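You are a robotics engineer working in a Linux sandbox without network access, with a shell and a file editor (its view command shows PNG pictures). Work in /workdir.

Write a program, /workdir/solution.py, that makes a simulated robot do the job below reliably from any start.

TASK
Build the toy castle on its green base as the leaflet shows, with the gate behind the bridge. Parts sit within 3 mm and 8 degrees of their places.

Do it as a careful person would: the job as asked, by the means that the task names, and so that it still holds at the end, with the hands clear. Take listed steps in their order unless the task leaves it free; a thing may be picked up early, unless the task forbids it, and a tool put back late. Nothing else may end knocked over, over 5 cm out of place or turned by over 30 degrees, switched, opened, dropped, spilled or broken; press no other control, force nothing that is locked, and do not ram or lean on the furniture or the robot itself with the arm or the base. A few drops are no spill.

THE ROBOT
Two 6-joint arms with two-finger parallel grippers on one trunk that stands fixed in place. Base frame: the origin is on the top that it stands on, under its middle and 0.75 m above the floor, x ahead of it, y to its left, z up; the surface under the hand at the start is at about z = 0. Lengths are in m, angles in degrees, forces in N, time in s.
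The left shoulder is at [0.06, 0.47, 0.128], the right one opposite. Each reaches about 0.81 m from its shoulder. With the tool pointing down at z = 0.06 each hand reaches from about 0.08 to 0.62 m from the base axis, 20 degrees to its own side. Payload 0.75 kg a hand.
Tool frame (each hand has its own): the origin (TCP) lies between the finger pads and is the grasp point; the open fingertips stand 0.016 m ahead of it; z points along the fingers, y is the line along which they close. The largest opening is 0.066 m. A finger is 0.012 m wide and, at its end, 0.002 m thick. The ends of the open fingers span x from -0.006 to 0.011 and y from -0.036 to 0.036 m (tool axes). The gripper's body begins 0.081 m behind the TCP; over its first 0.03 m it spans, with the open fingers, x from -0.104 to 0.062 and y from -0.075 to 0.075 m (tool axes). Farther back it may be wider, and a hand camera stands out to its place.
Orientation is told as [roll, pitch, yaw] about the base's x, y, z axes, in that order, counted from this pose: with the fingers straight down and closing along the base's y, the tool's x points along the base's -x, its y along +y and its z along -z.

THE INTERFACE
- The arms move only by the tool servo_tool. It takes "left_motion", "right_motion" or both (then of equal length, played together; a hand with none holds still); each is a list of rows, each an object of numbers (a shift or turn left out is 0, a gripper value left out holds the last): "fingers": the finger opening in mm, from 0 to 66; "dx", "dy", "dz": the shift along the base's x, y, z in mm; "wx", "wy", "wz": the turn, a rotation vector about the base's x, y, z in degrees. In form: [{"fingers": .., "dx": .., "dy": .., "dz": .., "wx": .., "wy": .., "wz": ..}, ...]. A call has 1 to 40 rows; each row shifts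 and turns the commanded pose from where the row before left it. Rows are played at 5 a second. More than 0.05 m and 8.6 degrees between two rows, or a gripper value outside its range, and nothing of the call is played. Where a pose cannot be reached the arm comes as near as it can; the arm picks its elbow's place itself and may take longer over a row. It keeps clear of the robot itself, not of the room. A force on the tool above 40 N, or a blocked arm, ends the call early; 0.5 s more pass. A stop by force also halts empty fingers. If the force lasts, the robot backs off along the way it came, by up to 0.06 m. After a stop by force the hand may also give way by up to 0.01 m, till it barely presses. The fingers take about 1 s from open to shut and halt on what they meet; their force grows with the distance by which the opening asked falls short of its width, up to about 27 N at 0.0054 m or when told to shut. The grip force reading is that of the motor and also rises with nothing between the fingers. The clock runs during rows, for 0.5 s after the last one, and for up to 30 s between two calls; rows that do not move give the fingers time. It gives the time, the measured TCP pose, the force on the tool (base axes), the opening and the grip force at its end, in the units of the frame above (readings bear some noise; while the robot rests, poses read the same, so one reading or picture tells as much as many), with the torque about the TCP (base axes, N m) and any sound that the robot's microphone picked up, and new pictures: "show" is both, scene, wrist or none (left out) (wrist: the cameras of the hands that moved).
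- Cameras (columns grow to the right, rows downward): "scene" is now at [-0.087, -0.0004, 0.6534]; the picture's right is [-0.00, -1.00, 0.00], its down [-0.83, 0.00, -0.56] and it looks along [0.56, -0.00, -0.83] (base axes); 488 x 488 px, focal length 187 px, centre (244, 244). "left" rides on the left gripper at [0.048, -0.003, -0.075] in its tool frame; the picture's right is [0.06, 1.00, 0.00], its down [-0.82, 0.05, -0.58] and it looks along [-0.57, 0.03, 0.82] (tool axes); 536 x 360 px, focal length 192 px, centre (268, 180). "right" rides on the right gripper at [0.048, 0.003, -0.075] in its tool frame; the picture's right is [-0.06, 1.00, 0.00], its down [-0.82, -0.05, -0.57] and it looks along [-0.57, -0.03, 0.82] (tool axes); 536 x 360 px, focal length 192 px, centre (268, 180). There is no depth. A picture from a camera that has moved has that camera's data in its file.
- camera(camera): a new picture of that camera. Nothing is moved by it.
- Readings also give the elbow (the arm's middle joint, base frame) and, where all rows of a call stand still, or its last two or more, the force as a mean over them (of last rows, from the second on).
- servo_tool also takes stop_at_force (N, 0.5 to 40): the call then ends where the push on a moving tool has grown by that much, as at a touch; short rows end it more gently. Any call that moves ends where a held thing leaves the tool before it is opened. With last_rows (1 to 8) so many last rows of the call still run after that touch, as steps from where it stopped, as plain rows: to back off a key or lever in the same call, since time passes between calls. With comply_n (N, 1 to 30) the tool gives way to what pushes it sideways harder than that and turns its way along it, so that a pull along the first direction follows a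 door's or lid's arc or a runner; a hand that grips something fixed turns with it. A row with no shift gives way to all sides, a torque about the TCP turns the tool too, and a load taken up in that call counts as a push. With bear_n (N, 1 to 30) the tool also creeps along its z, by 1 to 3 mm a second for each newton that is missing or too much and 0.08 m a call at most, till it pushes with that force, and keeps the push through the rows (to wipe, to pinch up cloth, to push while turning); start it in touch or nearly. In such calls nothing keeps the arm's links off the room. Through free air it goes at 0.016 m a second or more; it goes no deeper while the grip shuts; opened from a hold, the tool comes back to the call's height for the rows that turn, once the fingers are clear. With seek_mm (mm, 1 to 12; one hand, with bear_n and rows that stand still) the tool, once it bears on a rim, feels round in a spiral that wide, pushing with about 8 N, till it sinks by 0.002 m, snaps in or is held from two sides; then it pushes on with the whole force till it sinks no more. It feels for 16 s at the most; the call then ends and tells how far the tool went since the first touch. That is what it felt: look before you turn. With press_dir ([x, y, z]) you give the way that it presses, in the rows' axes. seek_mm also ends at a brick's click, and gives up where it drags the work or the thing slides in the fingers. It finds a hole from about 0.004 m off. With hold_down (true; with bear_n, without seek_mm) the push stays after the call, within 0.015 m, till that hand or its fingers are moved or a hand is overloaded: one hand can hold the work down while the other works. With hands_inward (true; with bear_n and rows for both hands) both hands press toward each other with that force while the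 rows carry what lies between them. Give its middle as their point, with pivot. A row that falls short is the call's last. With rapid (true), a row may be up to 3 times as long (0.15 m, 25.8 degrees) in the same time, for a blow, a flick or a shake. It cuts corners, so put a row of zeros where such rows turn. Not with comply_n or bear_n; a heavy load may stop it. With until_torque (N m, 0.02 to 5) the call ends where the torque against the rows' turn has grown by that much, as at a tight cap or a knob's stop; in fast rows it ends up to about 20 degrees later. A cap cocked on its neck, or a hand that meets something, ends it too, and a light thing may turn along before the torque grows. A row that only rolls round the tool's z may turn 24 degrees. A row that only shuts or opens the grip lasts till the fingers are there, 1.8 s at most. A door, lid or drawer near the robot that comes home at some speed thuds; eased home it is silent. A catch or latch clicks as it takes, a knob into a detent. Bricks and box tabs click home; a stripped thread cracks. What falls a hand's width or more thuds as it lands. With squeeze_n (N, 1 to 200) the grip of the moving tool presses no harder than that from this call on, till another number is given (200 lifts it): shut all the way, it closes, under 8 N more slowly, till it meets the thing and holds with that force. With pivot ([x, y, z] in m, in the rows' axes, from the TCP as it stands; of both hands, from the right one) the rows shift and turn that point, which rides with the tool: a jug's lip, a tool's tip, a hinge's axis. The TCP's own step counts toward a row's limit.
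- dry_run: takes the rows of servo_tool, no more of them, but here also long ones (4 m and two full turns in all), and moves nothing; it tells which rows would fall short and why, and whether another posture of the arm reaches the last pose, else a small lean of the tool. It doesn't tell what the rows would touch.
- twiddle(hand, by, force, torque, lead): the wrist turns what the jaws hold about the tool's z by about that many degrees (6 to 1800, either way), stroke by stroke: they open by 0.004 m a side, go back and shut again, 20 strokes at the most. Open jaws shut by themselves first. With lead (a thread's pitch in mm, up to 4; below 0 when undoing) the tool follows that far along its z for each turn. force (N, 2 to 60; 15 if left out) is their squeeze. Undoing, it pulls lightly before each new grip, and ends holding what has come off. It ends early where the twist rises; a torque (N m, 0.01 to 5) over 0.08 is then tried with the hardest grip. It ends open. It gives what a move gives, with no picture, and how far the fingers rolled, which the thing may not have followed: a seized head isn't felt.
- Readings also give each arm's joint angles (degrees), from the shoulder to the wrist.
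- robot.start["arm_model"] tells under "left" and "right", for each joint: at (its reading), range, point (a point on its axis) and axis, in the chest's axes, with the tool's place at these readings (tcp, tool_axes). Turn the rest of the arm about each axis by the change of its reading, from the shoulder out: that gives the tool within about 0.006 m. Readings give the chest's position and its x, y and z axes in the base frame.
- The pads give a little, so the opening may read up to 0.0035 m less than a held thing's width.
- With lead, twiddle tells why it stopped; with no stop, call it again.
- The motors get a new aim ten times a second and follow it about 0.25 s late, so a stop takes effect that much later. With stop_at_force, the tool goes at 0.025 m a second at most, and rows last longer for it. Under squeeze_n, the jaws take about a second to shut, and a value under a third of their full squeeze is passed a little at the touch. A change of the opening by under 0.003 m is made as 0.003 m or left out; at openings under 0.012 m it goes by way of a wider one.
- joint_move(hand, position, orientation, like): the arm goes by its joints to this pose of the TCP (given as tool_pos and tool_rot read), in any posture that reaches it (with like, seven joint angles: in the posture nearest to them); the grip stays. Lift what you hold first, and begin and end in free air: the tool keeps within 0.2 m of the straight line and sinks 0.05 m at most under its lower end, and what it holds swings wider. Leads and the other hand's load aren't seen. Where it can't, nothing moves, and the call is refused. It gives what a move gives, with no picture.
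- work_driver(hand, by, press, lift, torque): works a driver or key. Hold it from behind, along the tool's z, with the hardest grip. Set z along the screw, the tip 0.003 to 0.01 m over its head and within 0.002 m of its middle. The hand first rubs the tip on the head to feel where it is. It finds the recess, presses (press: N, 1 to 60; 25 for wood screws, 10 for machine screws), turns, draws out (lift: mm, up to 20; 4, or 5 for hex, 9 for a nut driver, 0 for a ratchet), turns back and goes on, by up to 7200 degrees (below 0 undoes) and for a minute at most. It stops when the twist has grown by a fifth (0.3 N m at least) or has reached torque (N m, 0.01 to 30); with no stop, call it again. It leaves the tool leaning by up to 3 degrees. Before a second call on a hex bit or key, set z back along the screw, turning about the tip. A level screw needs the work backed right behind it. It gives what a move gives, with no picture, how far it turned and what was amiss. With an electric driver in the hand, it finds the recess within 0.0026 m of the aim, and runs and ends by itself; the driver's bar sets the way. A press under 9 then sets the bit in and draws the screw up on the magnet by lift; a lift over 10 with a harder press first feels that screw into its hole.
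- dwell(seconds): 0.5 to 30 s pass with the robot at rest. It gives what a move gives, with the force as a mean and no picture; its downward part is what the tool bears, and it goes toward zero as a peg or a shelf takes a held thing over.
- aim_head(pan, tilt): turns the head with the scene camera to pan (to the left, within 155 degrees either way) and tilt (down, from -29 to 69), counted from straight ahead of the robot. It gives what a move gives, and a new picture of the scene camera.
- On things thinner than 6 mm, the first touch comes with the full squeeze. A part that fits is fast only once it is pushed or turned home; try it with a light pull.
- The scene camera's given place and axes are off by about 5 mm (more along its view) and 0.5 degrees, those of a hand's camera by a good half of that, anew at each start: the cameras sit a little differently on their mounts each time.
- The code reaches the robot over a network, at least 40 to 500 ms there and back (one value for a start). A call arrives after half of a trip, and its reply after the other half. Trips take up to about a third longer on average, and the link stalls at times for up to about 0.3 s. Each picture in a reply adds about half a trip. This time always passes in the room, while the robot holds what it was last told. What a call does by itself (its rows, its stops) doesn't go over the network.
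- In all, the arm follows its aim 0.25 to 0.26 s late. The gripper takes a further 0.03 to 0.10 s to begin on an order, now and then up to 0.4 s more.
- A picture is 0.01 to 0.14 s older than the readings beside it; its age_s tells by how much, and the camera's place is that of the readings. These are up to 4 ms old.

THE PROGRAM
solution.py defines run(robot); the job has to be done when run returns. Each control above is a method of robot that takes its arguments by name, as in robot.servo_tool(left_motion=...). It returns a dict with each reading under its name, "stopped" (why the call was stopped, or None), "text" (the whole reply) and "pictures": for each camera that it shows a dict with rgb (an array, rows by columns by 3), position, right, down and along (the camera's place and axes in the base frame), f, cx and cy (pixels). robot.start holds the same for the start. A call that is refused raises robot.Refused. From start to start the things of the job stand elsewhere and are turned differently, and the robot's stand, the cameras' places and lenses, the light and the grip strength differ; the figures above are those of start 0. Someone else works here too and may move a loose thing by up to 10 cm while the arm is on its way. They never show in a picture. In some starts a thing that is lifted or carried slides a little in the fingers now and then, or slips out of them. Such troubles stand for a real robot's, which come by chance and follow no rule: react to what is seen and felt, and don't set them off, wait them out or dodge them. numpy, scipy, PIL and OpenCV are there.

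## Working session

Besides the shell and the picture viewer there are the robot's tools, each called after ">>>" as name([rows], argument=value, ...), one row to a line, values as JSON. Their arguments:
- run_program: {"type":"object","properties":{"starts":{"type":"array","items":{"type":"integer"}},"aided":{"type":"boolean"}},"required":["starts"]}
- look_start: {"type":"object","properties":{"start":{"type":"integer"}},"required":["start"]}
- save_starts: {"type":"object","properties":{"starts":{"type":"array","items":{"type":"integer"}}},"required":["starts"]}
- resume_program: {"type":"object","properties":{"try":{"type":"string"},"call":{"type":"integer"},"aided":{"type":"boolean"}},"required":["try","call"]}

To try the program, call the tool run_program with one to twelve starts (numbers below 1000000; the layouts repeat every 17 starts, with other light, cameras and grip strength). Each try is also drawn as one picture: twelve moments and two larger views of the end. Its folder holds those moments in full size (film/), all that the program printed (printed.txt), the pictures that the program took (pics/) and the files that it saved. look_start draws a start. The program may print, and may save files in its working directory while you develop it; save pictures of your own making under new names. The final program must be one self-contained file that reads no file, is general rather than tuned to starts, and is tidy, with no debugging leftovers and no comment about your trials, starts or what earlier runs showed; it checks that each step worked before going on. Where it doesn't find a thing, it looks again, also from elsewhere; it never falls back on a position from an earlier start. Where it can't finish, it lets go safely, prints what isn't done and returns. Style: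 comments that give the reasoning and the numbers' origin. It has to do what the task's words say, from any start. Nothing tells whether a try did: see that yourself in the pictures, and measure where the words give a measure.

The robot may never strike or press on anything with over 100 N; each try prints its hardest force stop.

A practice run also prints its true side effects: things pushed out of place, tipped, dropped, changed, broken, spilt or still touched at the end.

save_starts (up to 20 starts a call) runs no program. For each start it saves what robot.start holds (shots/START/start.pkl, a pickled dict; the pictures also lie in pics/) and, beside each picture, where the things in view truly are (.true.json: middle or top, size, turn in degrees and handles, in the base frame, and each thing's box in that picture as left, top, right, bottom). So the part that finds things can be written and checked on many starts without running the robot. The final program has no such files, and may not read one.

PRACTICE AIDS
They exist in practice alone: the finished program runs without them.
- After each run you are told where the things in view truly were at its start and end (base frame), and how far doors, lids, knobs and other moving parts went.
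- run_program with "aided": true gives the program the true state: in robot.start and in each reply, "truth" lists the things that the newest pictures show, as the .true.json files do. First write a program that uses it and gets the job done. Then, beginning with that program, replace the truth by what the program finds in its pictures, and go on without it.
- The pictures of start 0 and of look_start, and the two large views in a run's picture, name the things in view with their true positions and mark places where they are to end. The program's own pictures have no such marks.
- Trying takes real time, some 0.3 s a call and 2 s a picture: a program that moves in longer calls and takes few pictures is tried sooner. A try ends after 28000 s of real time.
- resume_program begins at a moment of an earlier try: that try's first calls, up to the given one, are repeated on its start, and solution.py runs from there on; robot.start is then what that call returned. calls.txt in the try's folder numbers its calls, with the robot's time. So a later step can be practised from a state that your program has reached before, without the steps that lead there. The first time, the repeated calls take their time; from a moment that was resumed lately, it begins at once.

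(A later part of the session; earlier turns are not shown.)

```bash
cd /workdir && cat src/c_vision.py
```

```text
from b_shapes import *  #DEV


# ---------------------------------------------------------------------------------------------
# Vision: poses are found by laying the shapes' edges on the edges in the pictures.
# ---------------------------------------------------------------------------------------------

class Body:
    """Something with a pose: a part, a hand or a camera. It moves along with its parent."""

    def __init__(self, T, shape=None, parent=None):
        self.T, self.shape, self.parent = T, shape, parent
        self.bounded = self.box = None

    def line(self):
        return [self] + (self.parent.line() if self.parent else [])

    def middle(self):
        return carry(self.T, self.shape.middle) if self.shape else self.T[:3, 3]

    def meets(self, eye, rays):
        to = self.middle() - eye
        if not len(rays) or to @ to - max((unit(rays) @ to).max(), 0) ** 2 > self.shape.radius ** 2:
            return np.ones(len(rays))
        return self.shape.meets(carry(inverse(self.T), eye), rays @ self.T[:3, :3])

    def bounds(self):
        if self.bounded is not self.T:
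            corners = carry(self.T, self.shape.corners)
            self.bounded, self.box = self.T, (corners.min(0), corners.max(0))
        return self.box

    def lowest(self):
        return self.bounds()[0][2]

    def gap(self, other):
        """Clearance to another body, as far as it is under 25 mm."""
        gap = 25.0
        low = np.maximum(self.bounds()[0], other.bounds()[0]) - gap
        high = np.minimum(self.bounds()[1], other.bounds()[1]) + gap
        if (low + gap < high).all():
            for a, b in ((self, other), (other, self)):
                points = carry(a.T, a.shape.skin)
                points = points[((points > low) & (points < high)).all(1)]
                gap = b.shape.distance(carry(inverse(b.T), points)).min(initial=gap)
        return gap

    def overlaps(self, other):
        """Whether they cannot both be there. A peg may reach into this one, for that may be hollow."""
        skin, inside = (other.shape.distance(carry(inverse(other.T) @ self.T, points))
                        for points in (self.shape.skin, self.shape.inside[:100]))
        return skin.min() < -3 or (inside < 0).mean() > 0.25


class Thing(Body):
    """Its parent is the base once it is built in, and the arm while it is held."""

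    def __init__(self, kind, T):
        super().__init__(T, SHAPES[kind])
        self.kind, self.votes = kind, np.zeros(FACINGS.get(kind, 1))


class View(Body):
    """A picture and the pose of the camera that took it."""

    def __init__(self, picture, T, parent=None):
        super().__init__(T, None, parent)
        self.rgb = picture["rgb"].astype(np.float32)
        self.f = picture["f"]
        self.centre = np.array([picture["cx"], picture["cy"]]) - 0.5  # pixel middles are whole
        self.hidden = np.zeros(self.rgb.shape[:2], bool)
        self.smooth = cv2.GaussianBlur(self.rgb, (0, 0), 0.6)
        self.slopes = [cv2.Scharr(self.smooth, -1, *order) / 32 for order in ((1, 0), (0, 1))]
        # Slope of an edge that is just clearly there: the grain plus 2 % of the brightness.
        self.faint = 2.0 + 0.02 * cv2.blur(self.rgb.mean(2), (5, 5))
        self.maps = {}

    def pixels(self, local):
        """Pixels of points given in the camera's axes."""
        return self.centre + self.f * local[..., :2] / np.maximum(local[..., 2:], 1.0)

    def index(self, pixels):
        """Row and column of each pixel, and whether it is in the picture and not hidden."""
        height, width = self.hidden.shape
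        column = np.clip(pixels[..., 0] + 0.5, 0, width - 1).astype(int)
        row = np.clip(pixels[..., 1] + 0.5, 0, height - 1).astype(int)
        inside = (column > 2) & (column < width - 3) & (row > 2) & (row < height - 3)
        return row, column, inside & ~self.hidden[row, column]

    def locate(self, points):
        return self.index(self.pixels(carry(inverse(self.T), points)))

    def share(self, body):
        """How much of the body is in the picture."""
        return self.locate(carry(body.T, body.shape.skin))[2].mean()

    def cover(self, bodies, margin):
        """The pixels that these bodies cover, and `margin` more round them."""
        cover = np.zeros(self.hidden.shape, np.uint8)
        for body in bodies:
            for solid in body.shape.solids:
                local = carry(inverse(self.T) @ body.T, solid.corners)
                front, back = local[local[:, 2] >= 5], local[local[:, 2] < 5]
                cut = [a + (b - a) * (a[2] - 5) / (a[2] - b[2]) for a in front for b in back]
                if len(front):
                    outline = self.pixels(np.vstack([front, *cut])).round().astype(np.int32)
                    cv2.fillConvexPoly(cover, cv2.convexHull(outline), 1)
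        return cv2.dilate(cover, np.ones((2 * margin + 1,) * 2, np.uint8)) > 0

    def edge_points(self, body, blockers, spacing=3.0):
        """The points on the body's edges that this camera sees, about `spacing` pixels apart: their
        numbers in the shape, their pixels, the edges' normals and the length that each stands for."""
        shape = body.shape
        to_camera = inverse(self.T) @ body.T
        sight = shape.points - inverse(to_camera)[:3, 3]
        left, right = (np.einsum("ij,ij->i", sight, side) < 0 for side in (shape.left, shape.right))
        local = carry(to_camera, shape.points)
        pixels = self.pixels(local)
        ids = np.flatnonzero(np.where(shape.soft, left ^ right, left | right) & self.index(pixels)[2] & (local[:, 2] > 15))
        along = self.pixels(local[ids] + shape.steps[ids] @ to_camera[:3, :3].T) - pixels[ids]
        length = np.linalg.norm(along, axis=1)
        thin = np.diff(np.cumsum(length) // spacing, prepend=-1) > 0
        ids, along, length = ids[thin], along[thin], np.maximum(length[thin], spacing)
        rays = carry(body.T, shape.points[ids] + 0.15 * shape.out[ids]) - self.T[:3, 3]
        seen = np.ones(len(ids), bool)
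        for blocker in blockers if len(ids) else ():
            seen[seen] = blocker.meets(self.T[:3, 3], rays[seen]) == 1
        return ids[seen], pixels[ids[seen]], unit(along[seen, ::-1] * [-1, 1]), length[seen]

    def edges_near(self, pixels, normals, reach):
        """For each point the four clearest edges along its normal: distances and clearness (0..1)."""
        step = max(0.5, reach / 10)
        ts = np.arange(-reach - step, reach + 1.5 * step, step)
        line = pixels[:, None] + ts[:, None] * normals[:, None]
        across = along = 0
        for aside in (-1.5, 0, 1.5):
            at = (line + aside * (normals[:, ::-1] * [-1, 1])[:, None]).astype(np.float32)
            gx, gy = (cv2.remap(s, at, None, cv2.INTER_CUBIC) / 3 for s in self.slopes)
            across = across + gx * normals[:, :1, None] + gy * normals[:, 1:, None]
            along = along + gy * normals[:, :1, None] - gx * normals[:, 1:, None]
        across, along = np.linalg.norm(across, axis=2), np.linalg.norm(along, axis=2)
        before, here, after = across[:, :-2], across[:, 1:-1], across[:, 2:]
        row, column, usable = self.index(line[:, 1:-1])
        peak = (here > before) & (here >= after) & (here > 2 * along[:, 1:-1]) & usable
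        place = ts[1:-1] + step * (after - before) / np.maximum(4 * here - 2 * before - 2 * after, 1e-6)
        # A sharpened picture has a halo beside each edge: a peak next to a far higher one is not real.
        crest = cv2.dilate(across, np.ones((1, 2 * round(2.5 / step) + 1), np.uint8))[:, 1:-1]
        clear = here ** 2 / (here ** 2 + self.faint[row, column] ** 2)
        clear *= peak * np.minimum(1, 2 * here / (crest + 1e-6)) ** 2
        best = np.argsort(-clear, axis=1)[:, :4]
        return np.take_along_axis(place * peak, best, 1), np.take_along_axis(clear, best, 1)

    def edge_map(self, spread):
        """For eight directions, how near each pixel is to a clear edge of that direction (0..1)."""
        if spread not in self.maps:
            gx, gy = self.slopes
            xx, yy, xy = (cv2.blur((a * b).sum(2), (3, 3)) for a, b in ((gx, gx), (gy, gy), (gx, gy)))
            power = np.hypot(xx - yy, 2 * xy)
            angle = np.arctan2(2 * xy, xx - yy)
            clear = power / (power + 4 * self.faint ** 2) * ~self.hidden
            layers = [clear * np.maximum(np.cos(angle - k * np.pi / 4), 0) ** 2 for k in range(8)]
            layers = [cv2.dilate(layer.astype(np.float32), np.ones((spread, spread), np.uint8)) for layer in layers]
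            self.maps[spread] = np.array([cv2.GaussianBlur(layer, (0, 0), 0.3 * spread) for layer in layers], np.float16)
        return self.maps[spread]

    def edge_values(self, local, normals, spread):
        """How well each edge point (camera axes) lies on an edge, and where it is in the picture."""
        layer = np.rint(np.arctan2(normals[..., 1], normals[..., 0]) * 8 / np.pi).astype(int) % 8
        row, column, usable = self.index(self.pixels(local))
        return self.edge_map(spread)[layer, row, column].astype(np.float32), row, column, usable

    def tint_map(self, kind):
        """How well each pixel's colour suits this kind of thing (0..1)."""
        if "tints" not in self.maps:
            log = np.log(self.smooth + 4)
            tints = np.dstack([log.mean(2), log[..., 0] - log[..., 1], log[..., 1] - log[..., 2]])
            # The table is the brighter half of what is nearly colourless in the working area.
            row, column, usable = self.locate(grid(np.arange(40, 500, 10), span(540, 10), [0]))
            table = tints[row[usable], column[usable]]
            table = table[np.abs(table[:, 1:] - [0.04, 0.1]).max(1) < 0.18]
            if len(table) < 20:
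                table = tints.reshape(-1, 3)
            self.maps["tints"] = tints - np.median(table[table[:, 0] >= np.median(table[:, 0])], 0) + [0.05, 0, 0]
        if kind not in self.maps:
            middle, spread = TINTS[kind]
            self.maps[kind] = (1 / (1 + ((((self.maps["tints"] - middle) / spread) ** 2).sum(2) / 2.5) ** 2)).astype(np.float16)
        return self.maps[kind]


class Match:
    """The bodies' edge points in one view, each with the picture's edges near it."""

    def __init__(self, view, bodies, blockers, reach):
        self.view, self.bodies = view, bodies
        found = [view.edge_points(body, blockers) for body in bodies]
        self.owner = np.concatenate([np.full(len(f[0]), k) for k, f in enumerate(found)])
        self.ids, self.pixels, self.normals, self.length = map(np.concatenate, zip(*found))
        self.places, self.clear = np.zeros((2, 0, 4))
        self.trust = np.ones(len(self.ids))
        if not len(self.ids):
            return
        self.places, self.clear = view.edges_near(self.pixels, self.normals, reach)
        # Edges that run side by side (the two rims of a chamfer) melt into one in the picture.
        # Trust those less, and leave an edge in the picture to the model's edge nearest to it.
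        a, b = cKDTree(self.pixels).query_pairs(5.0, output_type="ndarray").T
        a, b = np.r_[a, b], np.r_[b, a]
        gap = ((self.pixels[b] - self.pixels[a]) * self.normals[a]).sum(1)
        beside = (np.abs((self.normals[a] * self.normals[b]).sum(1)) > 0.9) & (np.abs(gap) > 0.4)
        room = np.full((2, len(self.ids)), 9.0)
        np.minimum.at(room, ((gap[beside] > 0).astype(int), a[beside]), np.abs(gap[beside]))
        self.trust = np.clip(room.min(0) / 4, 0.3, 1) ** 2
        if reach <= 2.5:
            self.clear *= (self.places > -room[0, :, None] / 2 - 0.2) & (self.places < room[1, :, None] / 2 + 0.2)

    def misses(self, tolerance):
        """At the present poses: the points, how far each is from its best edge, the belief in that
        pairing, and how the miss grows as the point moves."""
        points = np.vstack([carry(body.T, body.shape.points[self.ids[self.owner == k]])
                            for k, body in enumerate(self.bodies)])
        local = carry(inverse(self.view.T), points)
        moved = ((self.view.pixels(local) - self.pixels) * self.normals).sum(1)
        miss = moved[:, None] - self.places
        belief = self.clear / (1 + (miss / tolerance) ** 2) ** 2
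        best = belief.argmax(1)[:, None]
        miss, belief = (np.take_along_axis(x, best, 1)[:, 0] for x in (miss, belief))
        slope = np.c_[self.normals, -(self.normals * local[:, :2]).sum(1) / local[:, 2]]
        return points, miss, belief, slope * self.view.f / local[:, 2:] @ self.view.T[:3, :3].T


class Fit:
    """Moves what is in `free` until the bodies' edges lie on those of the pictures.

    `free` maps a body, a hand or a view to the doubt in its pose against its parent: a covariance
    or six deviations (three shifts, three turns, base axes). `others` only hide things or ride
    along. Each stage looks for edges within a narrower reach (pixels)."""

    def __init__(self, views, bodies, free, others=(), reaches=(6, 3.5, 2, 2)):
        blockers = list(dict.fromkeys([*bodies, *others]))
        self.movers = list(free)
        self.riders = {link for body in [*views, *blockers] for link in body.line()}
        self.prior = block_diag(*(np.linalg.inv(doubt) if np.ndim(doubt) == 2 else np.diag(np.power(doubt, -2.0))
                                  for doubt in free.values()))
        self.gone = np.zeros(len(self.prior))
        for reach in reaches:
            self.matches = [Match(view, bodies, blockers, reach) for view in views]
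            for _ in range(4):
                self.improve(max(0.7, reach * 0.4))
        self.tally = {body: np.zeros(2) for body in bodies}
        for match in self.matches:
            weight = match.length * match.trust
            good = weight * np.minimum(1, 1.5 * match.misses(1.2)[2])
            for k, body in enumerate(bodies):
                self.tally[body] += good[match.owner == k].sum(), weight[match.owner == k].sum()

    def rows(self, match, points, slope):
        """How each miss grows with each mover's six numbers."""
        J = np.zeros((len(points), len(self.prior)))
        for k, mover in enumerate(self.movers):
            carried = np.array([mover in body.line() for body in match.bodies], float)
            sign = carried[match.owner] - (mover in match.view.line())
            lever = np.radians(np.cross(points - mover.middle(), slope))
            J[:, 6 * k:6 * k + 6] = sign[:, None] * np.c_[slope, lever]
        return J

    def improve(self, tolerance):
        self.information, pull = self.prior, self.prior @ self.gone
        for match in self.matches:
            points, miss, belief, slope = match.misses(tolerance)
            # Errors are alike along an edge: 20 pixels of it count as one reading, good to 0.25.
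            weight = belief * match.trust * match.length / 20 / 0.25 ** 2
            J = self.rows(match, points, slope)
            self.information = self.information + J.T @ (J * weight[:, None])
            pull = pull + J.T @ (weight * miss)
        step = -np.linalg.solve(self.information, pull)
        self.gone += step
        motions = {m: nudge(s, m.middle()) for m, s in zip(self.movers, step.reshape(-1, 6))}
        for rider in self.riders:
            for link in rider.line():
                if link in motions:
                    rider.T = motions[link] @ rider.T

    def doubt(self, mover):
        k = 6 * self.movers.index(mover)
        return np.linalg.inv(self.information)[k:k + 6, k:k + 6]

    def seen(self, body):
        """Length of the body's edges that should be in sight, in pixels."""
        return self.tally.get(body, (0, 0))[1]

    def shows(self, thing):
        """Whether that is enough to judge by. The flag is small, but nothing else is as red."""
        return self.seen(thing) > (35 if thing.kind == "flag" else 70)

    def quality(self, body):
        """Share of them that was found: 0.6 to 0.9 for a true pose, under 0.45 for a false one."""
        return self.tally.get(body, (0, 0))[0] / max(self.seen(body), 1.0)

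    def evidence(self, body):
        return (self.quality(body) - 0.45) * self.seen(body)


def peaks(options, scores, apart, count):
    """Numbers of the best options, no two of them nearer than `apart`."""
    chosen, scores = [], np.array(scores, float)
    while len(chosen) < count and scores.max(initial=-np.inf) > -np.inf:
        chosen.append(scores.argmax())
        scores[np.linalg.norm(options - options[chosen[-1]], axis=1) < apart] = -np.inf
    return chosen


def likely_steps(view, bodies, blockers, steps, pivot, spread=5, count=3):
    """Of many motions of the bodies (six numbers each, base axes, about the pivot), the few that
    lay their edges best on the picture's."""
    found = [(body, *view.edge_points(body, blockers, 5.0)) for body in bodies]
    points = np.vstack([carry(body.T, body.shape.points[ids]) for body, ids, *_ in found])
    if len(points) < 10:
        return []
    some = np.unique(np.linspace(0, len(points) - 1, 160).astype(int))
    points, normals = points[some], np.vstack([f[3] for f in found])[some]
    turns = view.T[:3, :3].T @ Rotation.from_rotvec(steps[:, 3:], degrees=True).as_matrix()
    shifts = carry(inverse(view.T), pivot + steps[:, :3])
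    local = (points - pivot).astype(np.float32) @ turns.transpose(0, 2, 1).astype(np.float32) + shifts[:, None].astype(np.float32)
    values, _, _, usable = view.edge_values(local, normals, spread)
    where = view.pixels(local[:, ::20]).reshape(len(steps), -1)
    apart = 1.2 * spread * np.sqrt(where.shape[1] / 2)
    return [nudge(steps[k], pivot) for k in peaks(where, np.where(usable, values, 0.25).mean(1), apart, count)]
```

```bash
cd /workdir && cat src/g_plan.py; cat src/z_dev.py
```

```text
from f_scene import *  #DEV


# ---------------------------------------------------------------------------------------------
# Planning: which hand takes which part how, and by which way it goes.
# ---------------------------------------------------------------------------------------------

Move = collections.namedtuple("Move", "cost arm part grip goal")

X, Y, _ = np.eye(3)
FLATS = [polar(1, angle) for angle in (30, 90, 150)]
ASKEW = [turn(angle, 0, 0) @ Y for angle in (-16, 16)]
ROUGH = 5

# Where the fingertips bear, the directions in which they may close, the width there and a cost.
# They bear near the middle of the weight and low enough for a cap to fit between the fingers.
# Rough holds only serve to set a part down elsewhere, when it is hemmed in or has fallen over.
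WALL_HOLDS = [((0, 0, 43), ASKEW, 11.8, ROUGH), *(((x, 0, 30), [Y], 11.8, ROUGH) for x in (-30, 30)),
              *(((x, 0, 29), [UP], 58, ROUGH) for x in (-30.4, 30.4))]
HOLDS = {
    "tower": [((0, 0, 40), [Y], 52.1, 0), ((0, 0, 64.5), FLATS, 44.75, ROUGH),
              *((turn(0, 0, a) @ [3.4, rib, 36], [polar(1, a)], 58.85, ROUGH) for a in (-30, 30) for rib in (-8, 8))],
    "gate": [((0, 0, 41), [Y], 11.8, 0), *WALL_HOLDS],
    "battlement": [((0, 0, 36), [Y], 11.8, 0), *WALL_HOLDS, *(((x, 0, 29), [UP], 58, ROUGH) for x in (-10.15, 10.15))],
    "keep": [((0, 0, 84), FLATS, 34.2, 0)],
    "bridge": [((0, 0, 9.5), [Y], 43.6, 0), *(((0, y, 10), [X], 56, ROUGH) for y in (-19, 19))],
    "turret": [((0, 0, 16), FLATS, 52.2, 0)],
    "flag": [((0, 0, 11), [polar(1, a) for a in (70, 90, 110)], 14.5, 0),
             ((0, 0, 11), [polar(1, a) for a in range(-50, 51, 20)], 14.5, ROUGH)],
    "roof": [((0, 0, 30), FLATS, 53, 0), ((0, 0, 42), FLATS, 45, 0), ((0, 0, 54), FLATS, 37, 1)],
}
WIDER = 16.0                 # the fingers open by this much more than the part is wide
STEEPEST = 0.45              # the fingers point down at least so much: they lean by 63 degrees at most
MARGIN = 16.0                # clearance on the way, where the arm trails its command by some mm
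NEIGHBOURHOOD = 180.0        # a part this near to another may be in the way of the hand that takes that
JOINT_STEPS = np.array([3.5, 3.0, 4.0, 7.0, 6.0, 7.5])  # degrees a row: about 0.17 m/s at full stretch


class Grip:
    """T is the tool's pose in the part's frame; `back` takes the fingertips well clear of the part."""

    def __init__(self, shape, T, width, cost=0):
        self.T, self.width, self.cost = T, width, cost
        self.opening = min(width + WIDER, WIDEST)
        self.back = max(55, TIP[2] + 20 - carry(inverse(T), shape.corners)[:, 2].min())


def grip_of(arm):
    """The grip in which this hand has its part by now."""
    return Grip(arm.held.shape, inverse(arm.held.T) @ arm.T, arm.opening)


@functools.cache
def grips(kind):
    """Each hold, with the hand turned about the closing direction and either way round. With the
    fingers 4 mm less deep, it also serves for a part that lies low on the table, unless that is round."""
    part, shorts, found = Body(np.eye(4), SHAPES[kind]), [0] if kind == "flag" else [0, 4], []
    for point, directions, width, cost in HOLDS[kind]:
        for closing, flip, pitch, short in itertools.product(directions, (1, -1), np.arange(-180, 180, 7.5), shorts):
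            across = unit(np.cross(flip * closing, -UP if abs(closing[2]) < 0.5 else Y))
            R = np.c_[across, flip * closing, np.cross(across, flip * closing)] @ turn(0, pitch, 0)
            T = pose(point - R @ (TIP + short * UP), R)
            squash = 4 if directions is ASKEW else 1  # a wall that is taken askew gives way
            if part.gap(Body(T, GRIPPER)) > 6 and min(map(part.gap, fingers_at(T, width))) > -squash:
                found.append(Grip(part.shape, T, width, max(cost, ROUGH) + 1 if short else cost))
    return found


def backed(T, distance):
    return T @ pose((0, 0, -distance))


def clearance(bodies, obstacles):
    return min(min([body.lowest(), *map(body.gap, obstacles)]) for body in bodies)


@functools.cache
def leeway(kind):
    return min(tipping(kind, np.eye(4)).min() - 20, 25)


def eased(kind, T, grip):
    """A squat part may be left a little tilted, where the hand would else lean by over 45 degrees.
    It rocks back from that, and is far from tipping over."""
    along = (T @ grip.T)[:3, 2]
    tilt = min(180 - lean_of(T @ grip.T) - 45, leeway(kind))
    if tilt <= 0 or lean_of(T) > 1:
        return T
    foot = carry(T, SHAPES[kind].corners[SHAPES[kind].corners[:, 2] == 0])
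    return nudge(np.r_[0, 0, 0, tilt * unit(np.cross(UP, along))], foot[(foot @ along).argmax()]) @ T


@functools.cache
def ladder(kind):
    """The ways of resting, ranked by how many moves it takes to stand the part up from there: one
    grip must suit both ends of a move. With each rung come the grips that can leave a part so."""
    def suited(T):
        tools = {grip: eased(kind, T, grip) @ grip.T for grip in grips(kind)}
        return {grip for grip, tool in tools.items() if tool[2, 2] < -STEEPEST
                and min(Body(tool, GRIPPER).lowest() - 4, clearance(fingers_at(tool, grip.opening), ())) > 3}

    rungs, others = [([np.eye(4)], suited(np.eye(4)))], [(T, suited(T)) for T in rests(kind)[1:]]
    while near := [(T, suit) for T, suit in others if suit & rungs[-1][1] and tipping(kind, T).min() > 6.5]:
        others = [(T, suit) for T, suit in others if not suit & rungs[-1][1]]
        rungs.append(([T for T, _ in near], set().union(*(suit for _, suit in near))))
    return rungs


class Stand:
    """A pose at which a part is taken or left, and what each arm and grip costs there. The hand
    comes and goes backward along its fingers, and upward by `rise` with the part."""

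    def __init__(self, scene, part, T, rise=30.0, without=(), easy=False):
        self.part, self.T, self.rise, self.easy = part, T, rise, easy
        self.obstacles = [body for body in scene.standing() if body is not part and body not in without]
        self.strain, self.crowding = functools.cache(self.strain), functools.cache(self.crowding)

    def pose(self, grip):
        return eased(self.part.kind, self.T, grip) if self.easy else self.T

    def strain(self, arm, grip):
        tool = self.pose(grip) @ grip.T
        if tool[2, 2] > -STEEPEST:
            return np.inf
        # Leaning away from its camera, the hand sees the part's side and what is under it.
        pitch, roll = np.degrees(np.arcsin(-tool[2, :2]))
        cost = ((pitch - (8 if self.part.kind in ("gate", "battlement") else 20)) / 25) ** 2 + abs(roll) / 30
        cost += (lean_of(self.pose(grip)) - lean_of(self.T)) / 2.5
        for T in (tool, shifted(tool, self.rise * UP), backed(tool, grip.back)):
            q = arm.joints_for(T)
            if arm.spare(q) < 3:
                return np.inf
            cost += 2 * np.exp(-arm.spare(q) / 10) + (q[3] / 120) ** 2
        return cost

    def crowding(self, arm, grip):
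        tool = self.pose(grip) @ grip.T
        least = arm.own_gap(tool, grip.opening)
        for T in (tool, *(backed(tool, share * grip.back) for share in (0.5, 1)),
                  *(shifted(tool, share * self.rise * UP) for share in (0.5, 1))):
            bodies = arm.parts(T, grip.opening)
            # Only the fingertips may come as near as 3 mm to the table.
            least = min(least, clearance(bodies, self.obstacles), bodies[0].lowest() - 4)
            if least < 3:
                return np.inf
        return 4 * max(0, 1 - least / 14) ** 2


class Planner:
    def __init__(self, scene):
        self.scene = scene
        self.tried = collections.Counter()  # a grip that has failed on a part costs more next time

    def move(self, start, ends=(None,), among=None):
        """The best way from one stand to any of some others in one go, by a fine grip or by one of
        those given. With no ends, it is the best way to take the part. Clearances take long to
        check, so that is left out for moves that cannot be the best any more."""
        part, options = start.part, []
        for arm, grip in itertools.product(self.scene.arms, grips(part.kind)):
            if (grip.cost < ROUGH if among is None else grip in among) and start.strain(arm, grip) < np.inf:
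                cost = grip.cost + 2 * self.tried[part, arm, grip] + start.strain(arm, grip)
                options += [(cost + (end.strain(arm, grip) if end else 0), arm, grip, end) for end in ends]
        best = Move(np.inf, None, part, None, None)
        for cost, arm, grip, end in sorted(options, key=lambda option: option[0]):
            for stand in filter(None, (start, end)):
                cost += stand.crowding(arm, grip) if cost < best.cost else 0
            if cost < best.cost:
                best = Move(cost, arm, part, grip, end and end.pose(grip))
        return best

    def free_stands(self, part, postures, shun=None):
        """Poses on the table with room for the part and a hand, spot by spot, the nearest first."""
        others = [body for body in self.scene.standing() if body is not part]
        spots = grid(np.arange(110, 471, 20), span(440, 20), [0])
        if shun:
            spots = spots[np.linalg.norm(spots - shun.middle(), axis=1) > NEIGHBOURHOOD]
        room = np.full(len(spots), 70.0)
        for body, height in itertools.product(others, (5, 45)):
            room = np.minimum(room, body.shape.distance(carry(inverse(body.T), spots + height * UP)))
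        merits = np.where(room > 40, 4 * room - np.linalg.norm(spots - part.middle(), axis=1), -np.inf)
        for spot in spots[peaks(spots, merits, 50, 60)]:
            poses = [pose(spot, yaw=yaw) @ posture for posture in postures
                     for yaw in range(0, REPEAT[part.kind] if lean_of(posture) < 1 else 360, 20)]
            yield [Stand(self.scene, part, T, easy=True) for T in poses if min(map(Body(T, part.shape).gap, others)) > 20]

    def detour(self, start, ends=(), shun=None):
        """Where no one move will do: set the part down so that one will, or as near to upright as can be."""
        part, onward = start.part, functools.partial(self.move, ends=ends) if ends else None
        best = Move(np.inf, None, part, None, None)
        for postures, suited in ladder(part.kind):
            least, finds = self.move(start, among=suited).cost, 0
            for stands in self.free_stands(part, postures, shun) if least < np.inf else ():
                for move, stand in sorted(((self.move(start, [s], suited), s) for s in stands), key=lambda m: m[0].cost):
                    if move.cost < best.cost and onward:
                        move = move._replace(cost=move.cost + onward(stand).cost)
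                    best = min(best, move, key=lambda move: move.cost)
                finds += best.cost < np.inf
                if best.cost < least + 2 + 2 * finds:  # the longer the search, the less choosy
                    break
            if best.cost < np.inf or is_standing(part):
                break
            onward = functools.partial(self.move, among=suited)
        return best

    def make_room(self, start, built):
        """For a part that its neighbours hem in: a move that takes the worst of them away. If it has
        fallen into the castle, that is taken down again as far as it must be, the last part first."""
        scene, part, every = self.scene, start.part, set(grips(start.part.kind))
        hardship = self.move(start, among=every).cost

        def gain(others):
            return min(hardship, 30) - min(self.move(Stand(scene, part, part.T, without=others), among=every).cost, 30)

        distances = {other: norm(other.middle() - part.middle()) for other in scene.parts if not other.parent}
        near = [other for other, distance in distances.items() if 0 < distance < NEIGHBOURHOOD]
        if hardship > ROUGH + 3 and gain(near) > 3:
            culprits = sorted(near, key=lambda other: distances[other] / 100 - gain([other]))
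        else:
            culprits = built[-1:] if hardship == np.inf and gain(near + built) > 3 else []
        moves = (self.detour(Stand(scene, other, other.T), shun=part) for other in culprits)
        return next((move for move in moves if move.cost < np.inf), None)

    def resting_place(self, arm):
        """A pose on the table at which this hand can leave what it holds, upright if it can be."""
        grip = grip_of(arm)
        for postures, _ in ladder(arm.held.kind):
            postures = [T for T in postures if (eased(arm.held.kind, T, grip) @ grip.T)[2, 2] < -STEEPEST]
            for stands in self.free_stands(arm.held, postures):
                for stand in sorted(stands, key=lambda stand: stand.strain(arm, grip)):
                    if stand.strain(arm, grip) < 15 and stand.crowding(arm, grip) < 2.5:
                        return stand.pose(grip)
        return None


def raised(arm, T, height):
    """Joint angles for this pose lifted to a height, and drawn toward the shoulder as far as the
    reach demands. A wrist that cannot keep the hand's direction stays as it is."""
    wrist, inward = arm.joints_for(T)[3:], unit((arm.shoulder - T[:3, 3]) * [1, 1, 0])
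    options = [arm.joints_for(shifted(T, max(0, height - T[2, 3]) * UP + pull * inward)) for pull in range(0, 150, 15)]
    options += [np.r_[q[:3], wrist] for q in options]
    return next((q for q in options if arm.spare(q) > 3 and np.abs(q[3:] - wrist).max() < 90), arm.joints_for(T))


def gaps_at(arm, T, obstacles):
    """Clearances of the arm and its load, with the tool at T: to the table and to each obstacle."""
    bodies = arm.parts(T, arm.opening)
    if arm.held:
        bodies.append(Body(T @ inverse(arm.T) @ arm.held.T, arm.held.shape))
    return np.array([min(body.lowest() for body in bodies), *(min(map(other.gap, bodies)) for other in obstacles)])


def in_the_open(arm, T, obstacles):
    """The lowest pose straight over this one that is well clear of everything, or else the clearest."""
    best = (-np.inf, T)
    for option in (shifted(T, rise * UP) for rise in range(0, 161, 10)):
        if arm.spare(arm.joints_for(option)) < 2 or best[0] >= MARGIN:
            break
        gap = gaps_at(arm, option, obstacles).min()
        best = (gap, option) if gap > best[0] + 1 else best
    return best[1]


def route(arm, goal, obstacles):
    """A way to the goal by straight lines in the joints, as low as it can be, so that what slips
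    does not fall far. Near its ends, where the hand is close to things on purpose, it only has to
    draw away from them."""
    def ways():
        yield []
        middle = arm.truly((arm.q + arm.joints_for(goal)) / 2)
        across = unit(np.cross(goal[:3, 3] - arm.T[:3, 3], UP))
        for rise, swerve in sorted(grid(range(0, 300, 15), span(180, 60)), key=lambda pair: pair[0] + abs(pair[1]) / 3):
            corners = [arm.T, shifted(middle, swerve * across), goal] if swerve else [arm.T, goal]
            yield [raised(arm, T, min(arm.T[2, 3], goal[2, 3]) + rise) for T in corners]
        for _ in range(200):
            yield [raised(arm, T, rng.uniform(100, 400)) + rng.normal(0, 3 * JOINT_STEPS) for T in (arm.T, middle, goal)]

    def is_clear(q):
        T = arm.truly(q)
        needs = [end_gaps + 0.15 * norm(T[:2, 3] - end[:2, 3]) - 3 for end, end_gaps in ends]
        return (gaps_at(arm, T, obstacles) >= np.minimum(MARGIN, np.minimum(*needs))).all()

    ends, rng = [(T, gaps_at(arm, T, obstacles)) for T in (arm.T, goal)], np.random.default_rng(0)
    for corners in ways():
        if min(map(arm.spare, corners), default=1) > 0:
            qs = [arm.q, *corners, arm.joints_for(goal)]
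            path = np.vstack([np.linspace(a, b, int(np.abs((b - a) / JOINT_STEPS).max()) + 2)[1:] for a, b in zip(qs, qs[1:])])
            if all(map(is_clear, rng.permutation(path))):
                return list(map(arm.truly, path))
    raise Trouble(f"the {arm.side} arm finds no clear way")
from h_job import *  #DEV
import io, traceback

KIND = {'castle base': 'base', 'grey tower': 'tower', 'cream turret': 'turret', 'white keep': 'keep', 'red flag': 'flag', 'beige gate': 'gate', 'grey battlement': 'battlement', 'brown bridge': 'bridge', 'brown roof': 'roof'}


def truth_pose(t):
    k = KIND[t['name']]; c = np.array(t['centre']) * 1000; y = t['yaw']
    off = {'tower': (3.5, 1.5, 0), 'flag': (9.5, 0, 0)}.get(k, (0, 0, 0)); p = c - turn(0, 0, y) @ off; p[2] = t['foot_top_z'][0] * 1000
    return k, pose(p, yaw=y + {'base': 90, 'tower': 30, 'turret': 90, 'keep': 90, 'bridge': 90}.get(k, 0))


class Logged:
    def __init__(self, robot):
        self.robot, self.start, self.Refused, self.log, self.first = robot, robot.start, robot.Refused, [], 0
        self.log.append(("start", {}, robot.start))

    def __getattr__(self, name):
        def call(**kw):
            try:
                reply = getattr(self.robot, name)(**kw)
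            except self.Refused as e:
                self.log.append((name, kw, str(e))); DEV["call"] += 1
                raise
            slim = dict(reply)
            slim["pictures"] = {c: {k: v for k, v in p.items() if k != "rgb"} for c, p in (reply.get("pictures") or {}).items()}
            self.log.append((name, kw, slim)); DEV["call"] += 1
            DEV["time"] = reply.get("time_s", DEV["time"])
            if "truth" in reply and name == "camera":
                DEV["truth"] = [truth_pose(t) for t in reply["truth"] if t["name"] in KIND]
            return reply
        return call

    def save(self):
        pickle.dump(self.log, open("log.pkl", "wb"))


def shared(robot):
    table = {"robot": robot, "Refused": robot.Refused, "GRIPPER": GRIPPER, "PEDESTAL": PEDESTAL, "POST": CAMERA_POST}
    table.update(SHAPES)
    table.update({f"grip {kind} {k}": grip for kind in HOLDS for k, grip in enumerate(grips(kind))})
    table.update({"class " + k: v for k, v in globals().items() if isinstance(v, type) and v.__module__ in (Job.__module__, Arm.__module__, Scene.__module__, Planner.__module__, Body.__module__)})
    return table


def snapshot(job):
    if os.environ.get("TRACE") is not None: return
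    names = {id(v): k for k, v in shared(job.scene.robot).items()}
    class P(pickle.Pickler):
        def persistent_id(self, o): return names.get(id(o))
    os.makedirs("snaps", exist_ok=True)
    P(open(f"snaps/{DEV['call']:04d}.pkl", "wb")).dump(job)
    job.scene.robot.save()


def restore(path, robot):
    table = shared(robot)
    class U(pickle.Unpickler):
        def persistent_load(self, k): return table[k]
    DEV["call"] = int(os.path.basename(path)[:4])
    job = U(open(path, "rb")).load()
    job.__dict__.setdefault("roof_slips", 0)
    return job


DROP = eval(open("/workdir/drop.txt").read()) if os.path.exists("/workdir/drop.txt") and os.environ.get("TRACE") is None else None
if DROP:
    plain_play, drop_rng, dropped, plain_fill = Arm.play, np.random.default_rng(), collections.Counter(), Job.fill

    def fill(self, place):
        DEV["place"], DEV["job"] = self.places.index(place), self
        plain_fill(self, place)

    def play(self, rows, **options):
        if self.held and "fingers" not in rows[0] and DEV.get("place") in DROP["places"] and dropped[DEV["place"]] < 1:
            T, base = self.T, DEV["job"].scene.base
            for k, row in enumerate(rows[:-3]):
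                T = nudge(np.array([row[a] for a in ("dx", "dy", "dz", "wx", "wy", "wz")]), T[:3, 3]) @ T
                r = norm(T[:2, 3] - base.T[:2, 3])
                if DROP["r"][0] < r < DROP["r"][1] and T[2, 3] - self.T[2, 3] + self.held.lowest() > DROP["z"] and drop_rng.random() < DROP["p"]:
                    dropped[DEV["place"]] += 1
                    plain_play(self, rows[:k] + [{**rows[k], "fingers": min(66, self.opening + 20)}] + rows[k + 1:k + 3] + [{"dx": 0.0}] * 2)
                    trace("TEST DROP", self.held.kind, self.held.T[:3, 3], "r", round(r))
                    plain_play(self, [{"fingers": 0}])
                    raise Trouble("test drop")
        plain_play(self, rows, **options)

    Arm.play, Job.fill, PATIENCE = play, fill, DROP.get('patience', 5)

DEV["snapshot"] = snapshot
if os.path.exists("/workdir/resume.txt"): PATIENCE = 5
plain_run = run


def run(robot):
    robot = Logged(robot)
    try:
        if robot.start.get("time_s", 0) > 1 and os.path.exists("/workdir/resume.txt"):
            words = open("/workdir/resume.txt").read().split()
            restore(words[0], robot).build(len(words) > 1)
        else:
            plain_run(robot)
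    except Exception:
        traceback.print_exc(); trace(traceback.format_exc())
    finally:
        robot.save()
        trace("END cpu", time.process_time())
```

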